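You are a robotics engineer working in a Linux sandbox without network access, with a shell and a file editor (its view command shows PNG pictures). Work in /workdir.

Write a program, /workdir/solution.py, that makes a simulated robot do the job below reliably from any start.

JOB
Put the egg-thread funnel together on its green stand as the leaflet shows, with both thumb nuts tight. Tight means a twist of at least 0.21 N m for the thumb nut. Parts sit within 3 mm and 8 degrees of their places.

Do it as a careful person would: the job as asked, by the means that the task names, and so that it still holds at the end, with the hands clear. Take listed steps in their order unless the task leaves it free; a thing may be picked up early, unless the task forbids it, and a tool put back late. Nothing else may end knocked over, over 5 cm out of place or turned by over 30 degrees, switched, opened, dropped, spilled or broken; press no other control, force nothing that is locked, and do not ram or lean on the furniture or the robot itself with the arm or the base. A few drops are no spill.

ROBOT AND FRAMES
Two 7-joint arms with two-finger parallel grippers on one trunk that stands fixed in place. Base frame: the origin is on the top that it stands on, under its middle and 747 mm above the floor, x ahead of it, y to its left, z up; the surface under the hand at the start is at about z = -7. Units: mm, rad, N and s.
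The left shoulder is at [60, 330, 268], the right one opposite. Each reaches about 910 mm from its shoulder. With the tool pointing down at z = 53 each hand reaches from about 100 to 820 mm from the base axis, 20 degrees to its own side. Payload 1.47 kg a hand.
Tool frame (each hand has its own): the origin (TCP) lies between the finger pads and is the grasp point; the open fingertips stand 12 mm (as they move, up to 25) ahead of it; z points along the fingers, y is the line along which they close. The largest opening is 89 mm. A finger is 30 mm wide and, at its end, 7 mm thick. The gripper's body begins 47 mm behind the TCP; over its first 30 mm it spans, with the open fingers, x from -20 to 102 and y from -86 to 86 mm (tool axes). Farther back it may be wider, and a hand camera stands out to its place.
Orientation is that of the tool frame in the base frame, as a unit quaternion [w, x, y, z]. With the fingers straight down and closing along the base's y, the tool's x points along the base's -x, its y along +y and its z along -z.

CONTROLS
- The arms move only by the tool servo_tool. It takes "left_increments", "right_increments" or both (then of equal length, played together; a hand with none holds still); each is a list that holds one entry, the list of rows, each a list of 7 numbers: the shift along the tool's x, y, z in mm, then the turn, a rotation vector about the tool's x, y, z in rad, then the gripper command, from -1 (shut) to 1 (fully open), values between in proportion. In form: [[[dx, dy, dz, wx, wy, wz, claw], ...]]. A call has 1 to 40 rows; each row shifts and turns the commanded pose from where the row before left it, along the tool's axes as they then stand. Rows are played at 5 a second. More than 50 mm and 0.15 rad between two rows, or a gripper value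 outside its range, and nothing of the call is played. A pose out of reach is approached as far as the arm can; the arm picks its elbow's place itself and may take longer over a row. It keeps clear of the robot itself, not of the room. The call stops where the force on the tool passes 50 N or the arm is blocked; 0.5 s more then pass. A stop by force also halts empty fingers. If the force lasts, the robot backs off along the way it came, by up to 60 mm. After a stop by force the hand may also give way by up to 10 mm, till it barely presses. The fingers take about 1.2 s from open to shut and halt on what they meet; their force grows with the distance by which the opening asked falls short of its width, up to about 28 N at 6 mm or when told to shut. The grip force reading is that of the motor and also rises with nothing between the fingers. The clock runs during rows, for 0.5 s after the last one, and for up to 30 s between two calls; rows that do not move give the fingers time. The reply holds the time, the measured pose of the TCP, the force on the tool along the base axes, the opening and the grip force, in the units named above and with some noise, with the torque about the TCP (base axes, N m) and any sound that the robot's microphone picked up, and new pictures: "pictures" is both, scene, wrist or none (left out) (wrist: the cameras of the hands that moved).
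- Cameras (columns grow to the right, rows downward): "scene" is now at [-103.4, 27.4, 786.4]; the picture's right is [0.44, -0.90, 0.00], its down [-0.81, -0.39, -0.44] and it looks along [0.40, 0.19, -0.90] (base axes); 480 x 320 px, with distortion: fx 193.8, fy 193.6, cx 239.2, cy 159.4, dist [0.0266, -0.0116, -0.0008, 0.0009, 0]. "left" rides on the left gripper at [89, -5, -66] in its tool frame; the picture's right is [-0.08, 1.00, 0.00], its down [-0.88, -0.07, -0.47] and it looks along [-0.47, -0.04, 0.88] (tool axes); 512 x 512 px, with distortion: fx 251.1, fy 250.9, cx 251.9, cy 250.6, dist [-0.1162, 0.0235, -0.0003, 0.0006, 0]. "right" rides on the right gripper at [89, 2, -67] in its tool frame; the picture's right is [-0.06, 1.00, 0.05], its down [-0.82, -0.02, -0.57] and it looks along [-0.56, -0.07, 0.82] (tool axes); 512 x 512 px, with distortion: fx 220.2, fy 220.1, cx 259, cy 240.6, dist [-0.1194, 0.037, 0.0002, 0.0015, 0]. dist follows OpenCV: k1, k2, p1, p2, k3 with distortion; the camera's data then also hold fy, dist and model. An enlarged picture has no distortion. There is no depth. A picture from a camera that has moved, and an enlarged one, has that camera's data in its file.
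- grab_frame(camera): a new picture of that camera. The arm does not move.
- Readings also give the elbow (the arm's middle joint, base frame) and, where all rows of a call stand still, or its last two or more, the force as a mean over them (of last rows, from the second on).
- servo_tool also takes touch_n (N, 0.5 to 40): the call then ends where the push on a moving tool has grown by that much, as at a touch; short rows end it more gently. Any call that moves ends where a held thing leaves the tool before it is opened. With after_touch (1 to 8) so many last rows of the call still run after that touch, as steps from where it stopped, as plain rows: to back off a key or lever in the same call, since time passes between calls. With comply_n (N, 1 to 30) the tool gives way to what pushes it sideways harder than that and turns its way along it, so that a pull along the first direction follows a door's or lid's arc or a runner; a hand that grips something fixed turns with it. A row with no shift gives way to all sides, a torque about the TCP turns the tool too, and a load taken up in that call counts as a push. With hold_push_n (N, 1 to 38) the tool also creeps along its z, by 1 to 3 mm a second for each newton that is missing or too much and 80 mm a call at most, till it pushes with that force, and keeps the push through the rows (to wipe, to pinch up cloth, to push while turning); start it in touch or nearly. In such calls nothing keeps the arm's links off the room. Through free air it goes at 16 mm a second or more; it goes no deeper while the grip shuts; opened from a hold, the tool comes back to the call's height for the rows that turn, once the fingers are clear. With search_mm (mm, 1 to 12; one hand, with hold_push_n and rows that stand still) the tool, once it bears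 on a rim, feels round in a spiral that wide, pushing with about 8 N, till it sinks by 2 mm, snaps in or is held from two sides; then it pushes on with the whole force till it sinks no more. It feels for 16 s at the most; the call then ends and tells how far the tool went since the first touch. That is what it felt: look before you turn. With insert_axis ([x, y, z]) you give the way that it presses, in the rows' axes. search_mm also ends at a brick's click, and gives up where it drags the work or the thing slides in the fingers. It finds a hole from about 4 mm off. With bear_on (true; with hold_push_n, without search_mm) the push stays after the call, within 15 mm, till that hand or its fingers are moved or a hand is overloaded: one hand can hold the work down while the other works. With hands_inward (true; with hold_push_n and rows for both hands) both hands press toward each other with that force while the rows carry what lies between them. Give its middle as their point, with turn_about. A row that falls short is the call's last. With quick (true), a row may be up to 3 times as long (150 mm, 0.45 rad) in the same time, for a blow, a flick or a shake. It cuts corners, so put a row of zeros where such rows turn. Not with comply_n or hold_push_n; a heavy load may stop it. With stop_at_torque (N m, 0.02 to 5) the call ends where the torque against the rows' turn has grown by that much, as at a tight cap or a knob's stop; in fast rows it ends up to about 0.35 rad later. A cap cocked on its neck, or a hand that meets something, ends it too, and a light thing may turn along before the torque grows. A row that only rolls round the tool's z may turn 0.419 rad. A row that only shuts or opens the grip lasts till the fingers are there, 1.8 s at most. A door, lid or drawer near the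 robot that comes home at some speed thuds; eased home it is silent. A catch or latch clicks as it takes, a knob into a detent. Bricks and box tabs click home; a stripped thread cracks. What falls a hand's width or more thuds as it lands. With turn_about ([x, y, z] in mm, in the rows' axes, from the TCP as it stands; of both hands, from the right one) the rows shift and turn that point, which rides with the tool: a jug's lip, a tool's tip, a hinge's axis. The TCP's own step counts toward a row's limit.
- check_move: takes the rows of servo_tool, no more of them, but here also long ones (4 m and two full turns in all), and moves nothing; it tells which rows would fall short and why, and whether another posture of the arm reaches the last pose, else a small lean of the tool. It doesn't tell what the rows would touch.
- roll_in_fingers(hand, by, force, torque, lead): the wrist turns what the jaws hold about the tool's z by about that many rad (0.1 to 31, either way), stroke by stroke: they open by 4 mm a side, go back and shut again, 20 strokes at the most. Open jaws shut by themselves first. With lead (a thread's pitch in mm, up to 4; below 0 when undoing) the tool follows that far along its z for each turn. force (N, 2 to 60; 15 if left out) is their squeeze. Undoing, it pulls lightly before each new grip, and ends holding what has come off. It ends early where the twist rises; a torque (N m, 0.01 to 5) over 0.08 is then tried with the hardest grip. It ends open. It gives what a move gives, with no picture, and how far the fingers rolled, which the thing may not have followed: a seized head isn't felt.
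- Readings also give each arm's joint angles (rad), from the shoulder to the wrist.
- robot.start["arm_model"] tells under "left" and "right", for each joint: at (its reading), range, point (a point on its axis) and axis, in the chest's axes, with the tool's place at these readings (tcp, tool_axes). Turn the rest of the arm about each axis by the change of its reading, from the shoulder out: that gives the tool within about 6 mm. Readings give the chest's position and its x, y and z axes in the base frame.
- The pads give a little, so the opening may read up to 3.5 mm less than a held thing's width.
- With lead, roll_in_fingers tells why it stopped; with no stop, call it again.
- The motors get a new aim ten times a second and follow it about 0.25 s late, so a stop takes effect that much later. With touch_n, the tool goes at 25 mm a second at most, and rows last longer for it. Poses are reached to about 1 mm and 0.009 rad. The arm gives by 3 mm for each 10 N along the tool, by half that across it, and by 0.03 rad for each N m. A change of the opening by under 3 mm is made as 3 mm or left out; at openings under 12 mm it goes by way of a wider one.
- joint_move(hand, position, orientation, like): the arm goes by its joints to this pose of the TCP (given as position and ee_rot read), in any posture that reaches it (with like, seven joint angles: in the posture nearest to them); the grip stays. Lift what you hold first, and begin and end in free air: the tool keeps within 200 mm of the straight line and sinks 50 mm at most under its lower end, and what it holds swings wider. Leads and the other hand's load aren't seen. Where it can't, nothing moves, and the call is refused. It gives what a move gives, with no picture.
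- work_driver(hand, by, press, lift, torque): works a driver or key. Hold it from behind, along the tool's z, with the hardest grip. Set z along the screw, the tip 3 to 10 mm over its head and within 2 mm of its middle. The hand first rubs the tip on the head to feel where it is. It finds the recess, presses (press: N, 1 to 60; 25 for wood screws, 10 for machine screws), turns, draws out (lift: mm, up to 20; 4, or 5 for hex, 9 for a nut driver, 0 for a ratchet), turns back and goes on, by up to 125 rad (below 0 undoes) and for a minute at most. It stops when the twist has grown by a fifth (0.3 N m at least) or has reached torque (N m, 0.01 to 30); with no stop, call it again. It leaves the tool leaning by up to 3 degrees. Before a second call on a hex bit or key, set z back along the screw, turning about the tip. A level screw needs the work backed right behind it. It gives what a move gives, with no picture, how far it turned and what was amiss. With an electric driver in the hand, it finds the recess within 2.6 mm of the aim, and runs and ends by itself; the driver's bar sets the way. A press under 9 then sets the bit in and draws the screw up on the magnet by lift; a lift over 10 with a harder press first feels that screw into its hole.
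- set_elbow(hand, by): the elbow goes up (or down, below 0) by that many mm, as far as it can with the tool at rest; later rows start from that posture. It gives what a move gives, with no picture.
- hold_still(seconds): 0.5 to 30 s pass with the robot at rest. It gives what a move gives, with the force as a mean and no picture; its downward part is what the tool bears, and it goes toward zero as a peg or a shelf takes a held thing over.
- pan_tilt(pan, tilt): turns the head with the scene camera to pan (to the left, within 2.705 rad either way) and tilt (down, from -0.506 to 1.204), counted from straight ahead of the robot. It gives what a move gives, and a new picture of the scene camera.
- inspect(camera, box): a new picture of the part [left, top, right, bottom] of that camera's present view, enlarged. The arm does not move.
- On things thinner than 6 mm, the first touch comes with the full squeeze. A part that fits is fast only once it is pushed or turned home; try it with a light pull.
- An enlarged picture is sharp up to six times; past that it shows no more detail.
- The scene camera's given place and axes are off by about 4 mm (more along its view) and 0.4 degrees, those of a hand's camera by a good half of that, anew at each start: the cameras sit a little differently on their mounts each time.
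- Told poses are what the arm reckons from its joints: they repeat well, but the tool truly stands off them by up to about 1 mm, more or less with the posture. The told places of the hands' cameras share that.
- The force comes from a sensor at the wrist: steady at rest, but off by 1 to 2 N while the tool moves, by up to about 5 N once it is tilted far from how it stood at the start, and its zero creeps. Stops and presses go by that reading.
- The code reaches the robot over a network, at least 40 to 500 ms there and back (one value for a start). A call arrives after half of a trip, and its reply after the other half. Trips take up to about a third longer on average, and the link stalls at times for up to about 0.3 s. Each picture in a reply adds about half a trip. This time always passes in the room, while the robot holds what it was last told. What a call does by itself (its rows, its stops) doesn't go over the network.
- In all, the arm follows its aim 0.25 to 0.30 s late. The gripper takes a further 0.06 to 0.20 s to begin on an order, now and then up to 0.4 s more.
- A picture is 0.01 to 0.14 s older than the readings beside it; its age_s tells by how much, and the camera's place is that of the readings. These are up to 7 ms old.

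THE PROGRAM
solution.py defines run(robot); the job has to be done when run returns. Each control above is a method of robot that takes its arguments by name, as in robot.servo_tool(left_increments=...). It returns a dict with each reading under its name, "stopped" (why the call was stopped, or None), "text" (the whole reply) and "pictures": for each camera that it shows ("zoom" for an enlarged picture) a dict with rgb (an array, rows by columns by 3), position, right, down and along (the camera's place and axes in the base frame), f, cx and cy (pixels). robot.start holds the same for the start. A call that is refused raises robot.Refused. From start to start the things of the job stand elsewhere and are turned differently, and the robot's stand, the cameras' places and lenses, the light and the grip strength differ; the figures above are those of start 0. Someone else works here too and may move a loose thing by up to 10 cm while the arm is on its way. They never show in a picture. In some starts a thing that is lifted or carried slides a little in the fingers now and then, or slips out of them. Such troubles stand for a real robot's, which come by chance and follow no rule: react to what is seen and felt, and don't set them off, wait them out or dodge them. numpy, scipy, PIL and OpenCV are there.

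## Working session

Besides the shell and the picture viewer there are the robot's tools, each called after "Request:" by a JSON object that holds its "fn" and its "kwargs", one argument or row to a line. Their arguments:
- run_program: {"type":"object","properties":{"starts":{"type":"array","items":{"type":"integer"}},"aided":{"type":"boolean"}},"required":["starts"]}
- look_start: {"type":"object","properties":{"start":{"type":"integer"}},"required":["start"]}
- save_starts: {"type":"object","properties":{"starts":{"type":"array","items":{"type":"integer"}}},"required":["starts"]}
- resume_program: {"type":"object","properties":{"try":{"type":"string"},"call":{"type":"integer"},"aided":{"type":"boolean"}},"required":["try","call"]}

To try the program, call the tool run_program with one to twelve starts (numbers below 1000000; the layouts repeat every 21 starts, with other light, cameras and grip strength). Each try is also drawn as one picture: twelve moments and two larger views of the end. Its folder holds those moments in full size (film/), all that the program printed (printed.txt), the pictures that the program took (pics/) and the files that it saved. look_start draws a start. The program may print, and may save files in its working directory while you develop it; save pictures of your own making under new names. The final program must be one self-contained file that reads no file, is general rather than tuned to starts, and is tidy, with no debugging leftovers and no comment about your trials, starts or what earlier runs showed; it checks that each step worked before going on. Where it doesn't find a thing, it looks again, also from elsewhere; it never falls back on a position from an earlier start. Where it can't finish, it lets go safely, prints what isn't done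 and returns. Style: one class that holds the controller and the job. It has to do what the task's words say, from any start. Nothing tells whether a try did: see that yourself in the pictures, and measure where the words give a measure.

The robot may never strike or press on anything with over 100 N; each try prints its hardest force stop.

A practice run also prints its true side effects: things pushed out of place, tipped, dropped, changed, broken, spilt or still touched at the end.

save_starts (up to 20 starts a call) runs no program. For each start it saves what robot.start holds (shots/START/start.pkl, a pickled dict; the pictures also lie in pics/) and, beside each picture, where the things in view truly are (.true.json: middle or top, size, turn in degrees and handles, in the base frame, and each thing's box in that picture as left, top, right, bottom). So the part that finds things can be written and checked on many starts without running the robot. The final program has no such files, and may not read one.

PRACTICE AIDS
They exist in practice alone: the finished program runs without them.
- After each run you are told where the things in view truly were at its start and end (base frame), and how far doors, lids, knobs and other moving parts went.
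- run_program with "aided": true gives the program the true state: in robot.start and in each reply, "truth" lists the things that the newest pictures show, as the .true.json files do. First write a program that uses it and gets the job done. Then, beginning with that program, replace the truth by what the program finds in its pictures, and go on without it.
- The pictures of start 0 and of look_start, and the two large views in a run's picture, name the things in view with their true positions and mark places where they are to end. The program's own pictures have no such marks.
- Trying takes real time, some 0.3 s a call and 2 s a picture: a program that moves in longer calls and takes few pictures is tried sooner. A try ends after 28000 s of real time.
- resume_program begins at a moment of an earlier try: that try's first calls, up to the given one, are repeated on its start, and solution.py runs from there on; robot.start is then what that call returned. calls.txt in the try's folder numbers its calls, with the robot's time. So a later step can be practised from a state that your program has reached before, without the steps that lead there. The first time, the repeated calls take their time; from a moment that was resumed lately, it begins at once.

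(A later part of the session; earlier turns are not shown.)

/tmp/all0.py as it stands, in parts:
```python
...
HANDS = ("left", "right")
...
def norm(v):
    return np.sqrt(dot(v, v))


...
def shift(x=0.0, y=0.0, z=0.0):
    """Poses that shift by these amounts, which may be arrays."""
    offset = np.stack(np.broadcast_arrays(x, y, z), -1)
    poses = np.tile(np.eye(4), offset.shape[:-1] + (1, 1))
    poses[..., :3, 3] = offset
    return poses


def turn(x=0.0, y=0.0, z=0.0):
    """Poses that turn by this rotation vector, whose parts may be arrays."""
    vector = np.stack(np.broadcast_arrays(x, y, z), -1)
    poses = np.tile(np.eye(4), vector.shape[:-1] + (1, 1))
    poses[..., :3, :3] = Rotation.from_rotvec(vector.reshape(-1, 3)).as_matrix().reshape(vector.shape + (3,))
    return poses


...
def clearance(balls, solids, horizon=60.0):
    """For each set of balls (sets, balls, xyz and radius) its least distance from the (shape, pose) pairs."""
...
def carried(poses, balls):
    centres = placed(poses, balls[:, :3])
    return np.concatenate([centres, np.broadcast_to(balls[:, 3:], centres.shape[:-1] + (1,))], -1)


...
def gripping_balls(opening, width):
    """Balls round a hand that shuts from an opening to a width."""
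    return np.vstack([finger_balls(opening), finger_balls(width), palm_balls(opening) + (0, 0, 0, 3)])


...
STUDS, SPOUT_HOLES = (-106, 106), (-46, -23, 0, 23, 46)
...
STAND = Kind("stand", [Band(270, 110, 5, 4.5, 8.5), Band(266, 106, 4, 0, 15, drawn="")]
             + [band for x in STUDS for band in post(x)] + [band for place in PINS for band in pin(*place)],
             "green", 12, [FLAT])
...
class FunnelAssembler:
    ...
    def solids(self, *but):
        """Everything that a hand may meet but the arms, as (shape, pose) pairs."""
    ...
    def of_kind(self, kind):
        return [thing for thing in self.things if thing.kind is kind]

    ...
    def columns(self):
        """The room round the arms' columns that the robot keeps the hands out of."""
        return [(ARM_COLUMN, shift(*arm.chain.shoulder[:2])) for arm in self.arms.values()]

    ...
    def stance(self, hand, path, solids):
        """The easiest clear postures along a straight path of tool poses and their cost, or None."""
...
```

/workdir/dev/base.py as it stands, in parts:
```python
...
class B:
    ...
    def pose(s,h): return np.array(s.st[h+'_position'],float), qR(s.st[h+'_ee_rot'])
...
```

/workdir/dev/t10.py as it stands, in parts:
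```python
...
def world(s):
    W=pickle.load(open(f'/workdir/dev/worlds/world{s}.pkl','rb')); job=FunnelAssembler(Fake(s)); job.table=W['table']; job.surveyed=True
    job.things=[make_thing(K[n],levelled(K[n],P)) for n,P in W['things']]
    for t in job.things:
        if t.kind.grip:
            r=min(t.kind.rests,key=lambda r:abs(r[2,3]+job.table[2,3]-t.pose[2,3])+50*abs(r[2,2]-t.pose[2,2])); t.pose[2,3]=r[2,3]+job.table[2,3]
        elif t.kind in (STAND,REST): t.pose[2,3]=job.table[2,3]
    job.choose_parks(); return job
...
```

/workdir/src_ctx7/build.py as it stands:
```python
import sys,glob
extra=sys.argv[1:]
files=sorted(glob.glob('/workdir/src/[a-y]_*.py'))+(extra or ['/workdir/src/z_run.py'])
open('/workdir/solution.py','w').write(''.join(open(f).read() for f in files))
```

```bash
cd /workdir && grep -n "do_step thumb" runs/034_start14/log.txt | head -1 && awk '/do_step thumb/{f=1} f' runs/034_start14/log.txt | cut -c1-330 | head -90
```

```text
123:327 do_step thumb nut t 526
327 do_step thumb nut t 526
327 pick thumb nut [375.2 -38.7   7. ] left p-0 c4.9 w46 t 526
331   fit sight thumb nut sup 0.62 moved [-0.3 -0.2  0.1] [-0.  0. -0.] err [-0.1  0.1  0.1] tilt 0.0/0
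333   fit sight thumb nut sup 0.66 moved [ 0.1 -0.3  0.2] [-0.  0. -0.] err [-0.  -0.3  0.2] tilt 0.0/0
338 do_step thumb nut t 544
338 seat thumb nut p-0 ^0 t 544
344   fit sight_host stand sup 0.70 moved [ 0.1 -0.7 -0.1] [-0.  -0.  -0.4] err [-0.2 -0.6  0. ] tilt 0.0/0
345   fit sight_load thumb nut sup 0.73 moved [ 0.  -0.7  1.7] [-2.1  1.2 -0. ] err [-0.  -0.9  0.5] tilt 2.5/0
347   lower left 9.0 False [-0.5, -0.2, -0.1] [0.06, -0.04, 0.02]
348   STOP roll_in_fingers the wrist has no room to roll
348   roll ['fingers rolled: 0.0', 'strokes: 0'] [171.2 409.1 148.5] [-0.1 -1.7 -0.5  3.1 -0.5  1.7  1. ] w 29.9 [0.06, -0.02, 0.03]
348 let_go w 29.9 f 28.6 z 117.5 t 560
350   ERROR the thumb nut didn't get tight
350 do_step thumb nut t 562
350 pick thumb nut [171.2 409.2 117. ] left p-0 c8.2 w46 t 562
353   fit sight thumb nut sup 0.40 moved [-0.6 -4.6  2.6] [ 11.5  75.2 155. ] err [-0.3 -5.4 -4.4] tilt 52.1/0
353 do_step thumb nut t 568
354 pick thumb nut [170.7 404.6 119.6] left p-52 c6.4 w46 t 572
358   fit sight thumb nut sup 0.43 moved [-2.  -6.9 -0.4] [ 1.  -3.1  8.4] err [ -2.4 -12.3  -4.8] tilt 50.7/0
358 do_step thumb nut t 578
359 pick thumb nut [168.6 397.7 119.2] left p-51 c1.5 w46 t 582
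362   fit sight thumb nut sup 0.53 moved [2.3 6.5 2.2] [ 43.3  -9.  -10.3] err [-0.  -5.9 -2.5] tilt 7.3/0
362 do_step thumb nut t 589
363 pick thumb nut [171.  404.1 121.5] left p7 c7.1 w46 t 593
364   REFUSED joint_move it found no way there; nothing moved
365   REFUSED joint_move it found no way there; nothing moved
366   REFUSED joint_move it found no way there; nothing moved
366   ERROR the left arm refuses its way
366 do_step thumb nut t 599
366 pick thumb nut [171.  404.1 121.5] left p-7 c7.2 w46 t 599
370   fit sight thumb nut sup 0.62 moved [1.2 4.5 1.4] [ 0.   1.  -0.3] err [ 1.2 -1.3 -1.2] tilt 7.2/0
372   fit sight thumb nut sup 0.71 moved [-0.1  0.4  1.1] [ 3.   1.3 -0.3] err [ 1.1 -0.9 -0.1] tilt 4.3/0
375   STOP roll_in_fingers the arm was blocked (arm near the robot's body); the commanded pose is now the measured one
375   roll ['fingers rolled: -1.065', 'strokes: 2'] [164.4 413.7 151.1] [ 0.3 -1.9 -0.8  3.  -0.7  2.   2.6] w 66.4 [-0.13, 0.18, 0.06]
377 let_go w 29.3 f 27.8 z 118.9 t 635
378   ERROR the thumb nut doesn't come away
378 do_step thumb nut t 636
379   SHORT left hand out of reach, approached as far as the arm can: row 3 (row 3: the arm would meet the robot's body; short by 13.0 mm and 0.0 rad)
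379   ERROR the left hand fell short
379 do_step thumb nut t 638
379 pick thumb nut [163.3 411.9 125.9] left p-0 c6.6 w46 t 638
383   fit sight thumb nut sup 0.66 moved [ 4.  -3.7 -0.3] [ 3.4 -3.5  0.6] err [ 0.3 -0.9  1.6] tilt 3.0/0
385   fit sight thumb nut sup 0.65 moved [-0.3 -0.3 -0.7] [0.9 2.2 0. ] err [ 0.  -1.1  0.9] tilt 0.7/0
388   STOP roll_in_fingers the arm has no room for the strokes
388   roll ['fingers rolled: -0.017', 'strokes: 3', 'stopped: the arm has no room for the strokes'] [166.8 408.6 150.2] [-0.6 -1.5 -0.   3.1 -0.   1.5 -0.8] w 29.3 [0.04, -0.02, 0.04]
390 let_go w 29.3 f 27.3 z 117.8 t 698
391   ERROR the thumb nut doesn't come away
391 do_step thumb nut t 699
392 pick thumb nut [166.8 408.5 124.8] left p0 c7.8 w46 t 701
396   fit sight thumb nut sup 0.60 moved [0.3 0.  0.2] [0. 0. 0.] err [ 0.  -0.5  1. ] tilt 0.5/0
398   fit sight thumb nut sup 0.66 moved [ 0.3 -0.1  0.3] [-0.  -0.  -0.6] err [ 0.3 -0.5  1.3] tilt 0.5/0
401   STOP roll_in_fingers the wrist has no room to roll
401   roll ['fingers rolled: 0.0', 'strokes: 0'] [166.5 409.  151. ] [ 0.1 -1.8 -0.6  3.1 -0.6  1.8  1.4] w 29.3 [0.05, 0.03, 0.06]
403 let_go w 29.3 f 28.1 z 119.2 t 720
404   ERROR the thumb nut doesn't come away
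404 do_step thumb nut t 721
405 pick thumb nut [166.7 408.7 126.3] left p1 c8.7 w46 t 723
408   fit sight thumb nut sup 0.65 moved [ 0.9 -0.1 -0. ] [-0.  -0.  -0.1] err [0.6 0.6 2.2] tilt 0.7/0
410   fit sight thumb nut sup 0.66 moved [-0.2  0.3 -0.2] [ 0.  -0.   0.2] err [0.5 0.9 2. ] tilt 0.7/0
413   STOP roll_in_fingers the wrist has no room to roll
413   roll ['fingers rolled: 0.0', 'strokes: 0'] [167.6 409.3 151. ] [-0.2 -1.6 -0.4  3.1 -0.4  1.6  0.4] w 29.9 [0.05, -0.03, 0.03]
416 do_step thumb nut t 740
416 seat thumb nut p-0 ^0 t 740
423   fit sight_host stand sup 0.74 moved [-2.6 -1.   0. ] [-0.   0.   1.4] err [-0.8 -0.6  0. ] tilt 0.0/0
424   fit sight_load thumb nut sup 0.73 moved [-0.2 -1.9 -1.5] [-0.3  1.4 -0. ] err [ 1.  -0.9  1.2] tilt 1.5/1
426   lower left 9.6 False [-0.5, -0.2, 0.3] [0.06, -0.04, 0.02]
427   roll ['fingers rolled: 2.601', 'strokes: 6'] [165.6 410.  151.9] [-0.6 -1.5 -0.   3.1 -0.   1.5  0.6] w 44.4 [0.0, -0.01, 0.02]
429   roll ['fingers rolled: 2.601', 'strokes: 5'] [165.4 408.6 151.1] [-0.6 -1.6 -0.1  3.1 -0.1  1.5  0.3] w 44.9 [0.02, -0.04, 0.03]
431   roll ['fingers rolled: 2.601', 'strokes: 6'] [165.6 410.1 150.1] [-0.7 -1.6 -0.   3.1  0.   1.5  0.6] w 44.4 [0.0, -0.02, 0.02]
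433   roll ['fingers rolled: 2.601', 'strokes: 5'] [165.2 408.7 150.3] [-0.6 -1.6 -0.1  3.1 -0.1  1.5  0.3] w 44.9 [0.0, -0.02, 0.02]
435   roll ['fingers rolled: 2.601', 'strokes: 5'] [165.  408.2 148.5] [-0.7 -1.6 -0.   3.2  0.   1.5  0.3] w 44.0 [0.0, 0.01, 0.02]
437   roll ['fingers rolled: 2.601', 'strokes: 3'] [165.3 408.3 148.1] [-0.5 -1.6 -0.2  3.2 -0.2  1.6 -0.3] w 44.9 [-0.02, 0.01, 0.02]
439   roll ['fingers rolled: 2.601', 'strokes: 3'] [165.8 408.4 148. ] [-0.6 -1.6 -0.1  3.2 -0.1  1.5 -0.4] w 44.9 [0.02, 0.0, 0.02]
441   roll ['fingers rolled: 2.601', 'strokes: 3'] [165.9 408.5 147.9] [-0.6 -1.6 -0.1  3.2 -0.1  1.5 -0.3] w 44.9 [0.01, 0.01, 0.02]
443   STOP roll_in_fingers the arm has no room for the strokes
443   roll ['fingers rolled: 1.955', 'strokes: 5', 'stopped: the arm has no room for the strokes'] [165.6 408.6 147.2] [-0.4 -1.6 -0.2  3.2 -0.2  1.6 -0. ] w 29.9 [0.04, -0.04, 0.05]
443 let_go w 29.9 f 27.6 z 113.8 t 1107
445   ERROR the thumb nut didn't get tight
445 do_step thumb nut t 1110
445 pick thumb nut [166.1 407.4 117. ] left p-23 c1.5 w46 t 1110
448   fit sight thumb nut sup 0.63 moved [-2.  -0.9  2.5] [-53.1  17.1 -68.9] err [-1.9 -1.5 -0.5] tilt 52.1/0
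448 do_step thumb nut t 1122
449 pick thumb nut [164.1 406.5 119.5] left p-52 c7.3 w46 t 1126
452   fit sight thumb nut sup 0.50 moved [ 2.2  1.7 -0. ] [-11.2 -50.5 -61.4] err [ 0.3  0.2 -0.5] tilt 11.7/0
452 do_step thumb nut t 1130
453 pick thumb nut [166.3 408.2 119.5] left p4 c6.6 w46 t 1134
457   fit sight thumb nut sup 0.61 moved [-0.2  0.8  1. ] [ 4.5 -6.5  0.1] err [0.1 0.9 0.4] tilt 3.8/0
459   fit sight thumb nut sup 0.70 moved [-0.8  0.7  1.2] [ 2.  -1.7 -0. ] err [-0.7  1.6  1.6] tilt 1.5/0
461   SHORT left hand out of reach, approached as far as the arm can: row 4 (row 4: the arm would meet the robot's body; short by 3.0 mm and 0.0 rad)
461   ERROR the left hand fell short
```

View /workdir/runs/034_start14/film.png

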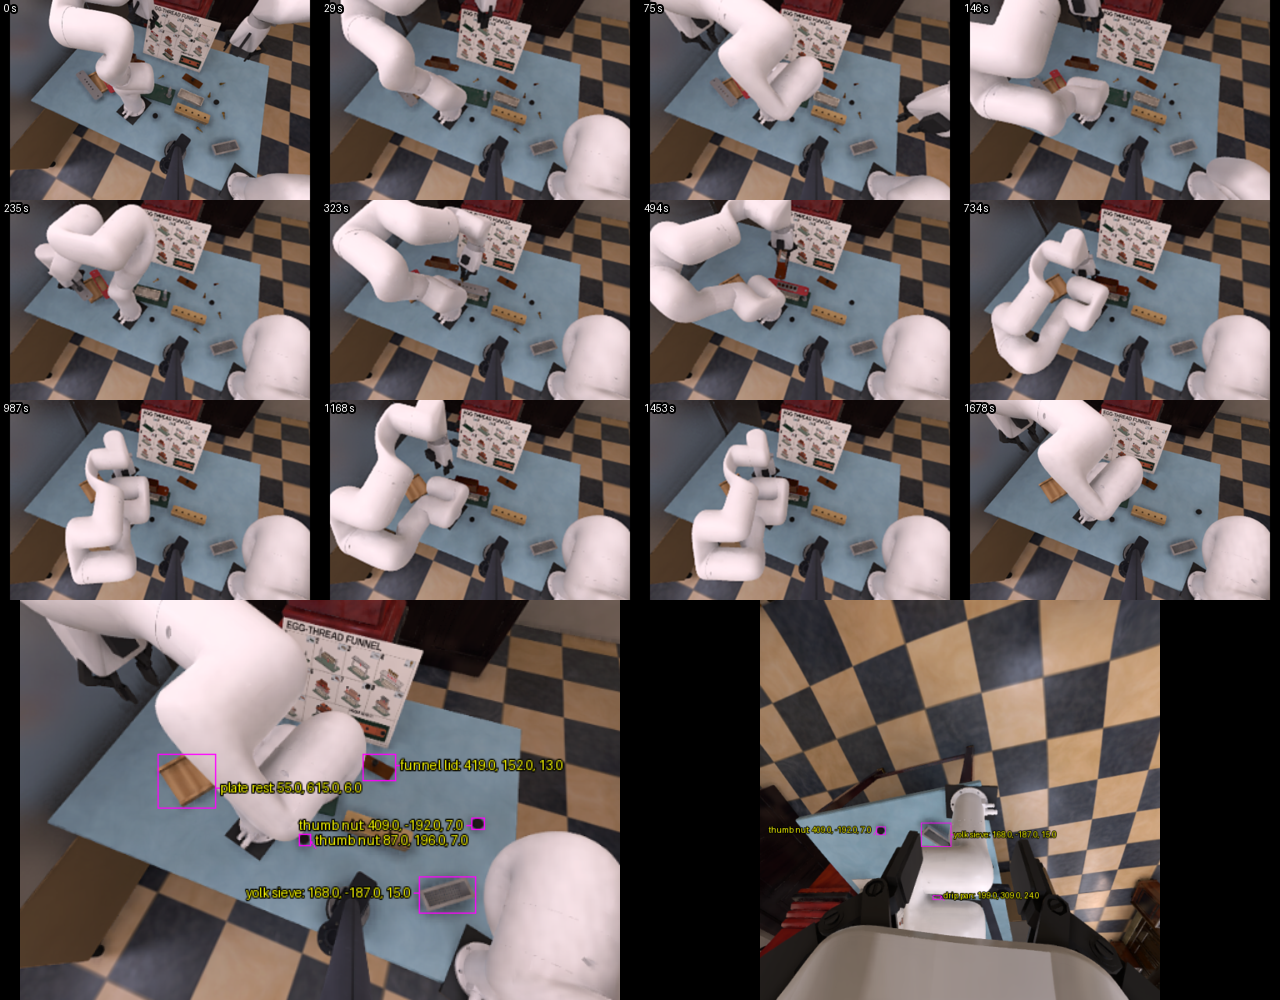

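```bash
cd /workdir && cat dev/replay.py dev/mkres.py dev/fake.py; for s in 1 3 11 13 16; do grep -h "roll \[" runs/034_start$s/log.txt | cut -c1-200 | awk 'NR==1||NR%9==0'; done
```

```text
exec(open('/workdir/dev/fake.py').read())
from PIL import Image
K={k.name:k for k in INVENTORY}
def load_run(run): return pickle.load(open(f'/workdir/runs/{run}/dbg.pkl','rb'))
def job_at(run,key):
    D=load_run(run); S=D['states'][key]; s=int(run.split('start')[1].split('_')[0])%21
    f=Fake(s if s<20 else 0); f.st.update(S['readings']); job=FunnelAssembler(f); job.readings.update(S['readings']); job.table=S['table']; job.surveyed=True; job.choose_parks()
    for n,P,seated,failed in S['things']:
        t=make_thing(K[n],P); t.seated=seated; t.tries=failed; job.things.append(t)
    for h,a in S['arms'].items():
        vars(job.arms[h]).update(a); job.arms[h].load=None if a['load'] is None else job.things[a['load']]
    job.failures=S.get('failures',[]); job.truth=S['truth']; return job
def bands(sh): return [Band(*b) for b in sh]
def get_view(run,m):
    v=SimpleNamespace(**m); v.loads=[(bands(sh),P) for sh,P in m['loads']]
    v.rgb=np.asarray(Image.open(sorted(glob.glob(f'/workdir/runs/{run}/pics/*.png'),key=lambda f:int(os.path.basename(f).split('_')[0]))[3+m['file']]).convert('RGB'))
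    v.tone=make_view(v.camera,dict(rgb=v.rgb,position=[0,0,0],right=[1,0,0],down=[0,1,0],along=[0,0,1],f=1,cx=0,cy=0)).tone; v.hue=v.free=None; return v
def get_fit(run,F):
    return K[F['name']]._replace(shape=bands(F['shape'])),[get_view(run,m) for m in F['views']],[(bands(sh),P) for sh,P in F['scene']]
def overlay(v,kind,pose,scene,col=(0,255,255),im=None,gain=1.3):
    im=np.clip(v.rgb[:,:,::-1]*gain,0,255).astype(np.uint8) if im is None else im
    im=np.ascontiguousarray(im); draw(im,v,visible_edges(v,make_thing(kind,pose),scene)[0],col,r=0.9); return im
def json_views(run,job,lo,hi):
    out=[]
    for f in sorted(glob.glob(f'/workdir/runs/{run}/pics/*.json')):
        n,cam=os.path.basename(f)[:-5].split('_')
        if lo<=int(n)<=hi and cam in HANDS:
            p=json.load(open(f)); p['rgb']=np.asarray(Image.open(f[:-4]+'png').convert('RGB')); a=job.arms[cam]
            v=make_view(cam,p); v.balls=np.vstack([carried(v.eye@inverse(a.mount),hand_balls(30))[:-2],MAST_BALLS]+[job.body(h)[:8] for h in HANDS]); v.eye=v.eye@a.mount_error; v.rgb=p['rgb']; v.n=int(n); out.append(v)
    return out
# usage: mkres.py run n [steps | code.py]  -> solution.py that resumes from the state logged at call n
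import sys,pickle,base64,glob,os,numpy as np
run,n=sys.argv[1],int(sys.argv[2]); D=pickle.load(open(f'/workdir/runs/{run}/dbg.pkl','rb'))
keys=[k for k in D['states'] if k[0]==n]; key=([k for k in keys if k[1]=='do_step'] or keys)[0]; print(key)
S=dict(D['states'][key]); S.pop('truth'); R=dict(n=n,state=S,start=D['start'])
if len(sys.argv)>3:
    if sys.argv[3].isdigit(): R['steps']=int(sys.argv[3])
    else: R['code']=open(sys.argv[3]).read()
open('/tmp/res.py','w').write('\n\nimport pickle,base64\nRESUME=pickle.loads(base64.b64decode(%r))\nfor _p in RESUME["start"]["pictures"].values(): _p["rgb"]=np.zeros(_p["rgb"],np.uint8)\n'%base64.b64encode(pickle.dumps(R)))
os.system('python /workdir/src/build.py /tmp/res.py /workdir/dev/dbg.py')
import glob,pickle,time,sys,json
import os; ALL='/tmp/all%d.py'%(os.getpid()%4); open(ALL,'w').write(''.join(open(f).read() for f in sorted(glob.glob('/workdir/src/[a-y]_*.py'))))
exec(open('/workdir/dev/lib.py').read())
exec(compile(open(ALL).read(),ALL,'exec'))
NAMES={n:{k.name:k for k in INVENTORY}[k.name] for n,k in NAMES.items()}
np.set_printoptions(precision=2,suppress=True,linewidth=200)
class Fake:
    class Refused(Exception): pass
    def __init__(s,n):
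        s.start=pickle.load(open(f'/workdir/shots/{n}/start.pkl','rb')); s.st=dict(s.start); s.hops=0
        s.ch={h:make_chain(s.start['arm_model'][h],np.array(s.start['chest position'])) for h in HANDS}
    def put(s,h,q,T=None):
        T=forward(s.ch[h],q)[3][0] if T is None else T
        s.st.update({h+'_joint angles':list(q),h+'_position':list(T[:3,3]),h+'_ee_rot':list(np.roll(Rotation.from_matrix(T[:3,:3]).as_quat(),1)),'stopped':None}); return dict(s.st)
    def joint_move(s,hand,position,orientation,like): s.hops+=1; return s.put(hand,np.array(like))
    def servo_tool(s,**a):
        h='left' if 'left_increments' in a else 'right'; q=np.array(s.st[h+'_joint angles']); T=shift(*s.st[h+'_position']); T[:3,:3]=Rotation.from_quat(np.roll(s.st[h+'_ee_rot'],-1)).as_matrix()
        for r in a[h+'_increments'][0]:
            T=T@shift(*r[:3])@turn(*r[3:6]); n=nearest(s.ch[h],T,q)
            if n is None: print('fake: no posture')
            else: q=n
        s.st[h+'_grip_width']=44.4*(r[6]+1); return s.put(h,q,T)
    def pan_tilt(s,**a): return dict(s.st)
    def grab_frame(s,**a): return dict(s.st)
427   roll ['fingers rolled: 2.601', 'strokes: 2'] [250.   -3.2 149.4] [ 1.  -0.2  0.1  2.5 -0.   0.8 -1.3] w 44.0 [0.0, -0.03, 0.01]
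443   roll ['fingers rolled: 2.601', 'strokes: 2'] [249.6  -3.6 145.6] [ 0.7 -0.2  0.3  2.5  0.   0.8 -1.3] w 44.0 [-0.02, 0.0, 0.02]
485   roll ['fingers rolled: 2.601', 'strokes: 2'] [280.4 207.3 149.2] [ 0.7 -0.7 -0.2  2.9 -0.2  1.  -1.3] w 44.0 [0.04, 0.0, 0.02]
503   roll ['fingers rolled: 2.601', 'strokes: 2'] [279.9 206.8 143.4] [ 0.7 -0.7 -0.2  2.9 -0.1  0.9 -1.3] w 44.0 [0.03, -0.04, 0.01]
442   roll ['fingers rolled: 2.601', 'strokes: 2'] [306.2 300.  147.9] [ 0.5 -0.8 -0.4  2.9 -0.3  1.  -0.9] w 44.9 [-0.01, 0.06, 0.02]
458   roll ['fingers rolled: 2.601', 'strokes: 2'] [305.5 301.5 143.5] [ 0.3 -0.7 -0.2  2.9 -0.2  1.  -1. ] w 44.1 [-0.01, 0.03, 0.02]
561   roll ['fingers rolled: 2.601', 'strokes: 2'] [257.8  93.8 147.9] [0.8 0.1 0.3 2.2 0.  0.9 1.2] w 44.1 [-0.09, 0.05, 0.0]
579   roll ['fingers rolled: 2.601', 'strokes: 2'] [258.5  93.2 141.3] [ 0.7  0.1  0.5  2.2 -0.   0.8  1.2] w 44.5 [-0.18, 0.1, 0.0]
357   roll ['fingers rolled: 2.601', 'strokes: 2'] [234.4 183.2 148.8] [ 1.  -0.9 -0.3  3.  -0.3  1.1 -1.1] w 44.9 [-0.03, -0.01, 0.03]
373   roll ['fingers rolled: 2.601', 'strokes: 2'] [235.3 183.2 144.6] [ 0.8 -0.9 -0.1  3.  -0.1  1.  -1.3] w 43.9 [0.02, -0.07, 0.02]
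416   roll ['fingers rolled: 2.601', 'strokes: 2'] [212.9 392.9 146.6] [ 0.3 -1.5 -0.6  3.1 -0.6  1.5 -1.5] w 43.9 [0.06, -0.08, 0.02]
434   roll ['fingers rolled: 2.601', 'strokes: 2'] [212.7 393.5 142.1] [ 0.1 -1.4 -0.5  3.1 -0.5  1.4 -1.6] w 43.9 [0.03, -0.06, 0.01]
380   roll ['fingers rolled: 2.601', 'strokes: 2'] [281.4  68.4 148.1] [ 1.  -0.3 -0.1  2.6 -0.1  0.8 -1.4] w 44.5 [-0.06, -0.01, -0.02]
396   roll ['fingers rolled: 2.601', 'strokes: 2'] [281.2  68.7 144.8] [ 0.8 -0.3  0.1  2.6  0.   0.8 -1.5] w 44.9 [-0.08, 0.03, -0.01]
464   roll ['fingers rolled: 2.601', 'strokes: 2'] [308.9 277.7 148.3] [ 0.5 -0.7 -0.2  2.9 -0.2  1.  -1.1] w 44.1 [-0.03, 0.0, 0.0]
482   roll ['fingers rolled: 2.601', 'strokes: 2'] [308.3 277.8 143.5] [ 0.4 -0.7 -0.2  2.9 -0.2  1.  -1.2] w 44.1 [-0.07, -0.01, -0.01]
392   roll ['fingers rolled: 2.601', 'strokes: 2'] [300.3 278.5 149.9] [ 1.3  0.7 -0.1  1.2  0.1  1.2  1.2] w 43.9 [-0.01, -0.05, 0.01]
408   roll ['fingers rolled: 2.601', 'strokes: 2'] [300.8 279.3 146.9] [ 1.1  0.7  0.1  1.3 -0.   1.2  1.3] w 44.5 [0.02, 0.01, 0.01]
471   roll ['fingers rolled: 2.601', 'strokes: 2'] [247.   73.3 150. ] [ 0.9 -0.4  0.1  2.7  0.   0.9 -1.1] w 43.9 [-0.02, -0.06, -0.01]
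489   roll ['fingers rolled: 2.601', 'strokes: 2'] [247.2  73.8 144.8] [ 0.8 -0.4  0.1  2.7  0.   0.8 -1.1] w 43.9 [-0.03, -0.08, -0.02]
```

```bash
cd /workdir; grep -n "roll_in" runs/034_start14/calls.txt | head -5 | cut -c1-400; grep -n "roll_in" -A1 runs/034_start1/calls.txt | head -8 | cut -c1-400; ls runs/034_start1
```

```text
348:348 559.5 s roll_in_fingers
375:375 631.7 s roll_in_fingers
388:388 695.8 s roll_in_fingers
401:401 717.3 s roll_in_fingers
413:413 736.4 s roll_in_fingers
427:427 652.3 s roll_in_fingers
428-428 656.7 s servo_tool
429:429 665.5 s roll_in_fingers
430-430 669.9 s servo_tool
431:431 678.3 s roll_in_fingers
432-432 682.9 s servo_tool
433:433 691.4 s roll_in_fingers
434-434 695.7 s servo_tool
calls.txt
dbg.pkl
film
film.png
log.txt
pics
printed.txt
solution.py
```

```bash
cd /workdir && export OMP_NUM_THREADS=1 OPENBLAS_NUM_THREADS=1 && cat > /tmp/a.py <<'E'
exec(open('/workdir/dev/t10.py').read().split("if __name__")[0])
for s in range(20):
    job=world(s); st=job.of_kind(STAND)[0]; out=[]
    for x in STUDS:
        seat=st.pose@shift(x,0,110+36)
        for h in HANDS:
            d=norm(seat[:2,3]-job.arms[h].chain.shoulder[:2]); row=''
            cs=[]
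            for yaw in np.linspace(0,2*np.pi,16,False):
                tool=shift(*seat[:3,3])@turn(z=yaw)@turn(x=np.pi)
                ok=clearance(carried(tool[None],gripping_balls(44,30)),job.columns())[0]>0.7
                f=ok and job.stance(h,shift(z=np.array([0,19,38]))@tool,job.solids())
                row+='%x'%min(15,int(f[1])) if f else ('.' if ok else '#')
            out.append('%s %3.0f %s'%(h[0],d,row))
    print(s,' | '.join(out),flush=True)
E
python /tmp/a.py
```

```text
0 l 185 1111111111111111 | r 678 3333333353333333 | l 298 0000000000000000 | r 486 0000000000020000
1 l 252 0000000000000000 | r 580 1111111111121111 | l 384 0000000000000000 | r 378 0000000000000000
2 l 257 0000000000000000 | r 684 3333333333343333 | l 333 0000000000000000 | r 483 0000000000010000
3 l 308 0000000000000000 | r 469 0000000000020000 | l 248 0000000000000000 | r 677 3333333333333333
4 l 251 0000000000000000 | r 683 3333333333343333 | l 326 0000000000000000 | r 481 0000000000020000
5 l 195 1111111111111111 | r 692 3333333444344333 | l 296 0000000000000000 | r 499 1111111111121111
6 l 490 0000020000000000 | r 289 0000000000000000 | l 329 0000000000000000 | r 478 0000000000010000
7 l 189 1111111111111111 | r 694 4444444454444444 | l 289 0000000000000000 | r 500 1111111111121111
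8 l 277 0000000000000000 | r 593 1111111111121111 | l 393 0000000000000000 | r 392 0000000000000000
9 l 328 0000000000000000 | r 486 0000000000010000 | l 246 0000000000000000 | r 684 3333333333343333
10 l 409 0000020000000000 | r 298 0000000000000000 | l 620 222222224#322222 | r 173 222222222#222222
11 l 229 0000000000000000 | r 543 1111111111121111 | l 166 22222222###22222 | r 740 ........###.....
12 l 341 0000000000000000 | r 409 0000000000010000 | l 175 111121##11111111 | r 599 222222##.2222222
13 l 344 0000000000000000 | r 455 0000000000010000 | l 254 0000000000000000 | r 657 2222222222232222
14 l 137 33333##4####3##3 | r 748 .....##.####.##. | l 215 0000000000000000 | r 566 1111111111121111
15 l 342 0000000000000000 | r 450 0000000000010000 | l 245 0000000000000000 | r 651 2222222222232222
16 l 245 0000000000000000 | r 655 2222222222232222 | l 318 0000000000000000 | r 445 0000000000030000
17 l 227 0000000000000000 | r 729 ................ | l 282 0000000000000000 | r 529 1111111111121111
18 l 360 0000000000000000 | r 441 0000000000010000 | l 258 0000000000000000 | r 640 2222222222232222
19 l 309 0000000000000000 | r 478 0000000000020000 | l 208 1111111111111111 | r 675 3333333333333333
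```

```bash
cd /workdir && grep -n -B6 -A8 "ERROR" runs/034_start13/log.txt | grep -v " roll \[" | cut -c1-260; echo; grep -n -B3 -A3 "ERROR" runs/034_start16/log.txt | grep -v " roll \[" | cut -c1-260
```

```text
115-326   fit sight_host stand sup 0.86 moved [-0.2  0.2  0.1] [-0.  -0.   0.1] err [-0.7  0.4 -0.5] tilt 0.0/0
116-327   fit check_seat funnel sup 0.75 moved [ 0.4 -0.  -0.1] [-0.1 -0.1  0.1] err [-0.3 -0.6 -0.6] tilt 0.2/0
117-327 do_step thumb nut t 478
118-327 pick thumb nut [  68.6 -196.4    5.2] left p-0 c2.7 w46 t 478
119-332   fit sight thumb nut sup 0.65 moved [-0.2  1.3  0.2] [-0.   0.   0.1] err [-0.6  0.8 -0.6] tilt 0.0/0
120-334   fit sight thumb nut sup 0.03 moved [ 9.  -7.2  0. ] [ 0. -0.  0.] err [-44.6  17.6  -0.6] tilt 0.0/0
121:334   ERROR the thumb nut isn't where it was
122-334 do_step thumb nut t 488
123-335 find_again thumb nut t 492
124-348   fit find_again thumb nut sup 0.62 moved [-1.3  0.7 -1.9] [ 1.5 -1.  -0. ] err [-1.4 -1.  -2.4] tilt 1.8/0
125-348   adopt [('1.31', [122.0, -222.0, 4.0], True)] ['err [-1.4 -1.  -2.4] tilt 1.8/0']
126-348 pick thumb nut [ 154.4 -292.1    5.2] right p-34 c2.3 w46 t 516
127-352   fit sight thumb nut sup 0.57 moved [-0.1 -0.4  0.4] [0. 0. 0.] err [-0.7 -1.5 -0.4] tilt 0.0/0
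128-353   SHORT right hand out of reach, approached as far as the arm can: row 1 (row 1: the arm would meet the robot's body; short by 13.0 mm and 0.0 rad)
129:353   ERROR the right hand fell short
130-353 do_step thumb nut t 529
131-354 pick thumb nut [ 121.8 -221.7    5.2] left p0 c3.5 w46 t 530
132-362   fit sight thumb nut sup 0.59 moved [1.  1.2 0.3] [-0. -0.  0.] err [-0.2  0.5 -0.5] tilt 0.0/0
133-364   fit sight thumb nut sup 0.65 moved [0.4 0.2 0.3] [-0.  0.  0.] err [ 0.2  0.7 -0.2] tilt 0.0/0
134-369 do_step thumb nut t 557
135-369 seat thumb nut p-0 ^0 t 557
136-376   fit sight_host stand sup 0.77 moved [-0.2  0.1  0.1] [-0.   0.  -0.2] err [-0.9  0.6 -0.4] tilt 0.0/0
137-377   fit sight_load thumb nut sup 0.75 moved [-0.4 -0.6 -0.3] [-0.2  1.1 -0. ] err [ 0.8 -0.3 -0.1] tilt 1.2/0

52-198   fit check_seat spout sup 0.64 moved [-0.2  0.1  0.3] [ 0.2  0.  -0. ] err [1.1 0.6 0.3] tilt 0.2/0
53-198 do_step spout t 335
54-198 pick spout [  76.8 -101.6    3. ] left p56 c5.2 w32 t 335
55:199   ERROR no free way for the left arm
56-199 do_step spout t 338
57-199 pick spout [258.1 -61.8   3. ] left p2 c5.2 w32 t 338
58-203   fit sight spout sup 0.58 moved [-0.7 -0.4 -0.3] [0.  0.  1.7] err [-0.7 -0.1 -0.3] tilt 79.4/79
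--
79-254   fit check_seat spout sup 0.79 moved [-0.  -0.3  0.2] [ 0.2 -0.1  0. ] err [ 0.3 -0.4  0. ] tilt 0.2/0
80-254 do_step spout t 414
81-254 pick spout [  76.8 -101.6    3. ] left p41 c7.0 w32 t 414
82:255   ERROR no free way for the left arm
83-255 do_step spout t 416
84-255 pick spout [  76.8 -101.6    3. ] left p10 c6.3 w32 t 416
85-260   fit sight spout sup 0.59 moved [-0.4 -0.9 -0.2] [-0.   0.   0.2] err [-0.6 -0.5 -0.2] tilt 79.4/79
--
97-288   fit sight gasket sup 0.79 moved [0.6 0.3 0. ] [ 0.  -0.   0.1] err [ 0.4  0.2 -0.1] tilt 0.0/0
98-290   fit sight gasket sup 0.76 moved [-0.1 -0.2  0.2] [ 0.  -0.  -0.1] err [0.3 0.  0.1] tilt 0.0/0
99-293   hold w 45.9 f 0.0
100:294   ERROR the gasket isn't in the fingers
101-294 do_step gasket t 479
102-295 find_again gasket t 481
103-303   fit find_again gasket sup 0.77 moved [-0.   1.1  0.1] [ 0.9 -0.1  0. ] err [ 0.   1.3 -2.3] tilt 0.6/0
```

```bash
cd /workdir && grep -B3 -A1 "ERROR" runs/034_start3/log.txt | grep -v " roll \[" | grep -v do_step | cut -c1-200 | uniq | head -90
```

```text
98 seat drip pan p8 ^0 t 192
108   fit sight_host stand sup 0.77 moved [0.  0.2 0. ] [ 0. -0.  0.] err [ 0.2 -0.3  0.3] tilt 0.0/0
109   fit sight_load drip pan sup 0.85 moved [ 0.1 -0.3 -4.6] [-1.7  0.3  0.4] err [0.3 0.1 0.8] tilt 1.6/2
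109   ERROR the drip pan has slid in the fingers
--
156   fit check_seat spout plate sup 0.80 moved [ 0.3 -1.1  0.4] [-0.1  0.1  0.1] err [ 0.4 -0.3  0.7] tilt 0.1/0
156 pick spout [  65.3 -152.5    0.4] left p64 c4.5 w32 t 275
157   ERROR no free way for the left arm
--
163   fit sight spout sup 0.67 moved [-0.9  0.7 -0.1] [-0.   0.  -0.1] err [ 0.8 -0.4 -0.7] tilt 79.4/79
165   fit sight spout sup 0.70 moved [-0.4  0.4 -0.2] [-0.   0.  -0.1] err [ 0.4  0.1 -0.9] tilt 79.4/79
170   STOP servo_tool stopped in row 5 (right hand): the held thing left the tool; the commanded pose is now the measured one
170   ERROR the right hand was stopped: stopped in row 5 (right hand): the held thing left the tool; the commanded pose is now the measured one
171   ERROR the spout isn't in the fingers
--
312   fit check_seat spout sup 0.80 moved [-1.2 -0.5 -1.3] [ 0.4 -1.7  0. ] err [-0.2 -0.7 -1.5] tilt 1.8/0
312 pick spout [  65.3 -152.5    0.4] left p48 c6.0 w32 t 538
313   ERROR no free way for the left arm
--
398   REFUSED joint_move it found no way there; nothing moved
399   REFUSED joint_move it found no way there; nothing moved
400   REFUSED joint_move it found no way there; nothing moved
400   ERROR the left arm refuses its way
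--
417   REFUSED joint_move it found no way there; nothing moved
418   REFUSED joint_move it found no way there; nothing moved
419   REFUSED joint_move it found no way there; nothing moved
419   ERROR the left arm refuses its way
--
477   REFUSED joint_move it found no way there; nothing moved
478   REFUSED joint_move it found no way there; nothing moved
479   REFUSED joint_move it found no way there; nothing moved
479   ERROR the left arm refuses its way
--
480   REFUSED joint_move it found no way there; nothing moved
481   REFUSED joint_move it found no way there; nothing moved
482   REFUSED joint_move it found no way there; nothing moved
482   ERROR the left arm refuses its way
--
483   REFUSED joint_move it found no way there; nothing moved
483   ERROR the left arm refuses its way
--
485   REFUSED joint_move it found no way there; nothing moved
486   REFUSED joint_move it found no way there; nothing moved
487   REFUSED joint_move it found no way there; nothing moved
487   ERROR the left arm refuses its way
--
489   REFUSED joint_move it found no way there; nothing moved
490   REFUSED joint_move it found no way there; nothing moved
490   ERROR the left arm refuses its way
--
493   REFUSED joint_move it found no way there; nothing moved
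494   REFUSED joint_move it found no way there; nothing moved
495   REFUSED joint_move it found no way there; nothing moved
495   ERROR the left arm refuses its way
--
497   REFUSED joint_move it found no way there; nothing moved
498   REFUSED joint_move it found no way there; nothing moved
499   REFUSED joint_move it found no way there; nothing moved
499   ERROR the left arm refuses its way
--
502   REFUSED joint_move it found no way there; nothing moved
503   REFUSED joint_move it found no way there; nothing moved
503   ERROR the left arm refuses its way
--
506   REFUSED joint_move it found no way there; nothing moved
506   ERROR the left arm refuses its way
--
509   REFUSED joint_move it found no way there; nothing moved
510   REFUSED joint_move it found no way there; nothing moved
511   REFUSED joint_move it found no way there; nothing moved
511   ERROR the left arm refuses its way
--
513   REFUSED joint_move it found no way there; nothing moved
514   REFUSED joint_move it found no way there; nothing moved
514   ERROR the left arm refuses its way
```

```bash
cd /workdir && grep -h "hold w" runs/034_start*/log.txt runs/028*/log.txt runs/027*/log.txt| awk '{printf "%s/%s ", $4,$6}'; echo; sed -n 95,122p runs/034_start16/log.txt | cut -c1-200; grep -v "roll \[\|fit \|do_step\|REFUSED" runs/034_start3/log.txt | awk '$1>=390 && $1<=545' | cut -c1-120
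```

```text
46.8/3.6 46.8/3.5 46.8/3.5 46.8/2.9 46.5/4.4 46.5/4.5 46.5/4.5 46.5/4.9 46.4/3.7 46.4/4.1 46.4/4.1 46.4/4.3 47.3/4.0 46.9/3.7 46.9/3.7 47.3/4.1 45.9/0.0 47.3/5.0 46.9/4.8 46.9/4.8 46.9/4.4 46.4/3.9 46.0/3.2 46.0/3.2 46.0/3.1 45.1/5.7 45.1/5.1 45.1/5.1 45.1/5.1 47.2/4.9 46.8/4.4 46.8/4.4 46.8/4.4 47.5/4.7 47.2/4.0 47.2/4.0 47.2/3.8 46.9/3.5 46.9/3.1 46.9/3.1 46.9/3.5 46.8/4.2 46.8/4.0 46.8/4.0 46.8/4.2 
283 do_step gasket t 464
283 pick gasket [351.8 493.9  16.9] left p0 c2.1 w72 t 464
288   fit sight gasket sup 0.79 moved [0.6 0.3 0. ] [ 0.  -0.   0.1] err [ 0.4  0.2 -0.1] tilt 0.0/0
290   fit sight gasket sup 0.76 moved [-0.1 -0.2  0.2] [ 0.  -0.  -0.1] err [0.3 0.  0.1] tilt 0.0/0
293   hold w 45.9 f 0.0
294   ERROR the gasket isn't in the fingers
294 do_step gasket t 479
295 find_again gasket t 481
303   fit find_again gasket sup 0.77 moved [-0.   1.1  0.1] [ 0.9 -0.1  0. ] err [ 0.   1.3 -2.3] tilt 0.6/0
303   adopt [('1.63', [352.0, 495.0, 15.0], True)] ['err [ 0.   1.3 -2.3] tilt 0.6/0']
303 pick gasket [352.  495.3  14.7] left p1 c2.5 w72 t 493
307   fit sight gasket sup 0.73 moved [-0.  -1.1  0.1] [-0.  -0.  -0.2] err [-0.   0.2 -2.2] tilt 0.6/0
309   fit sight gasket sup 0.53 moved [0.2 0.6 0.6] [ 0.  -0.   0.1] err [ 0.2  0.8 -1.6] tilt 0.6/0
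312   hold w 47.3 f 5.0
314   hold w 46.9 f 4.8
314 do_step gasket t 509
314   hold w 46.9 f 4.8
314 seat gasket p0 ^6 t 509
322   fit sight_host stand sup 0.35 moved [-0.6 -0.5  0. ] [-0.   0.  -0.6] err [ 0.1 -0.8  0.4] tilt 0.0/0
322   hold w 46.9 f 4.4
323   fit sight_load gasket sup 0.76 moved [0.1 0.5 1.9] [ 0.5 -0.2 -0. ] err [-0.3 -0.3  0.8] tilt 0.6/1
325   lower left 9.6 False [-0.3, 0.4, -1.2] [-0.05, -0.05, -0.01]
325 let_go w 53.7 f 20.5 z 118.5 t 522
328   fit sight_host stand sup 0.73 moved [-0.1  0.5  0. ] [-0.   0.   0.4] err [ 0.  -0.3  0.4] tilt 0.0/0
329   fit check_seat gasket sup 0.71 moved [-0.5 -0.1  0.9] [-0.6  0.5  0.1] err [0.5 0.7 1.4] tilt 0.8/0
329 do_step funnel t 525
329 pick funnel [494.4 472.1  27.7] left p0 c1.1 w61 t 525
332   fit sight funnel sup 0.76 moved [-0.1  0.5 -0.1] [ 0.  -0.  -0.2] err [0.4 0.7 0.7] tilt 0.0/0
390   lower left 12.6 False [0.4, 0.3, -3.6] [0.03, 0.06, 0.01]
392   lower left 1.8 False [0.2, -0.2, -3.4] [0.07, 0.05, -0.01]
392 let_go w 44.9 f 27.7 z 107.7 t 661
396 pick thumb nut [ 202.9 -258.6    4.9] left p-0 c2.7 w46 t 664
400   ERROR the left arm refuses its way
400 pick thumb nut [  95.2 -251.3    4.9] left p-23 c4.1 w46 t 674
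411 lay_down left t 694
414 let_go w 29.6 f 27.8 z 0.3 t 704
416 pick thumb nut [ 202.9 -258.6    4.9] left p-0 c2.8 w46 t 707
419   ERROR the left arm refuses its way
419 pick thumb nut [ 398.4 -198.3    4.9] left p0 c2.7 w46 t 713
429 seat thumb nut p-0 ^0 t 728
441   lower left 8.7 False [2.2, 5.3, -2.7] [0.02, 0.0, 0.02]
470   STOP roll_in_fingers the twist at the wrist rose to the torque asked for
470 let_go w 44.1 f 0.0 z 111.5 t 942
474 pick thumb nut [ 202.9 -258.6    4.9] left p-0 c2.7 w46 t 945
479   ERROR the left arm refuses its way
479 pick thumb nut [ 202.9 -258.6    4.9] left p-0 c2.8 w46 t 956
482   ERROR the left arm refuses its way
482 pick thumb nut [ 202.9 -258.6    4.9] left p-0 c2.8 w46 t 962
483   ERROR the left arm refuses its way
483 pick thumb nut [ 202.9 -258.6    4.9] left p0 c2.8 w46 t 964
487   ERROR the left arm refuses its way
487 pick thumb nut [ 202.9 -258.6    4.9] left p-0 c2.9 w46 t 973
490   ERROR the left arm refuses its way
490 pick thumb nut [ 202.9 -258.6    4.9] left p0 c3.0 w46 t 979
495   ERROR the left arm refuses its way
495 pick thumb nut [ 202.9 -258.6    4.9] left p-0 c3.2 w46 t 989
499   ERROR the left arm refuses its way
499 pick thumb nut [ 202.9 -258.6    4.9] left p0 c3.2 w46 t 998
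503   ERROR the left arm refuses its way
503 pick thumb nut [ 202.9 -258.6    4.9] left p-0 c3.5 w46 t 1005
506   ERROR the left arm refuses its way
506 pick thumb nut [ 202.9 -258.6    4.9] left p0 c3.5 w46 t 1011
511   ERROR the left arm refuses its way
511 pick thumb nut [ 202.9 -258.6    4.9] left p0 c4.0 w46 t 1022
514   ERROR the left arm refuses its way
514 pick thumb nut [ 202.9 -258.6    4.9] right p-23 c1.1 w46 t 1028
529 lay_down right t 1060
532 let_go w 30.0 f 28.3 z 1.1 t 1071
534 pick thumb nut [ 398.6 -197.2    4.9] right p-0 c1.2 w46 t 1074
545 seat thumb nut p0 ^0 t 1091
```

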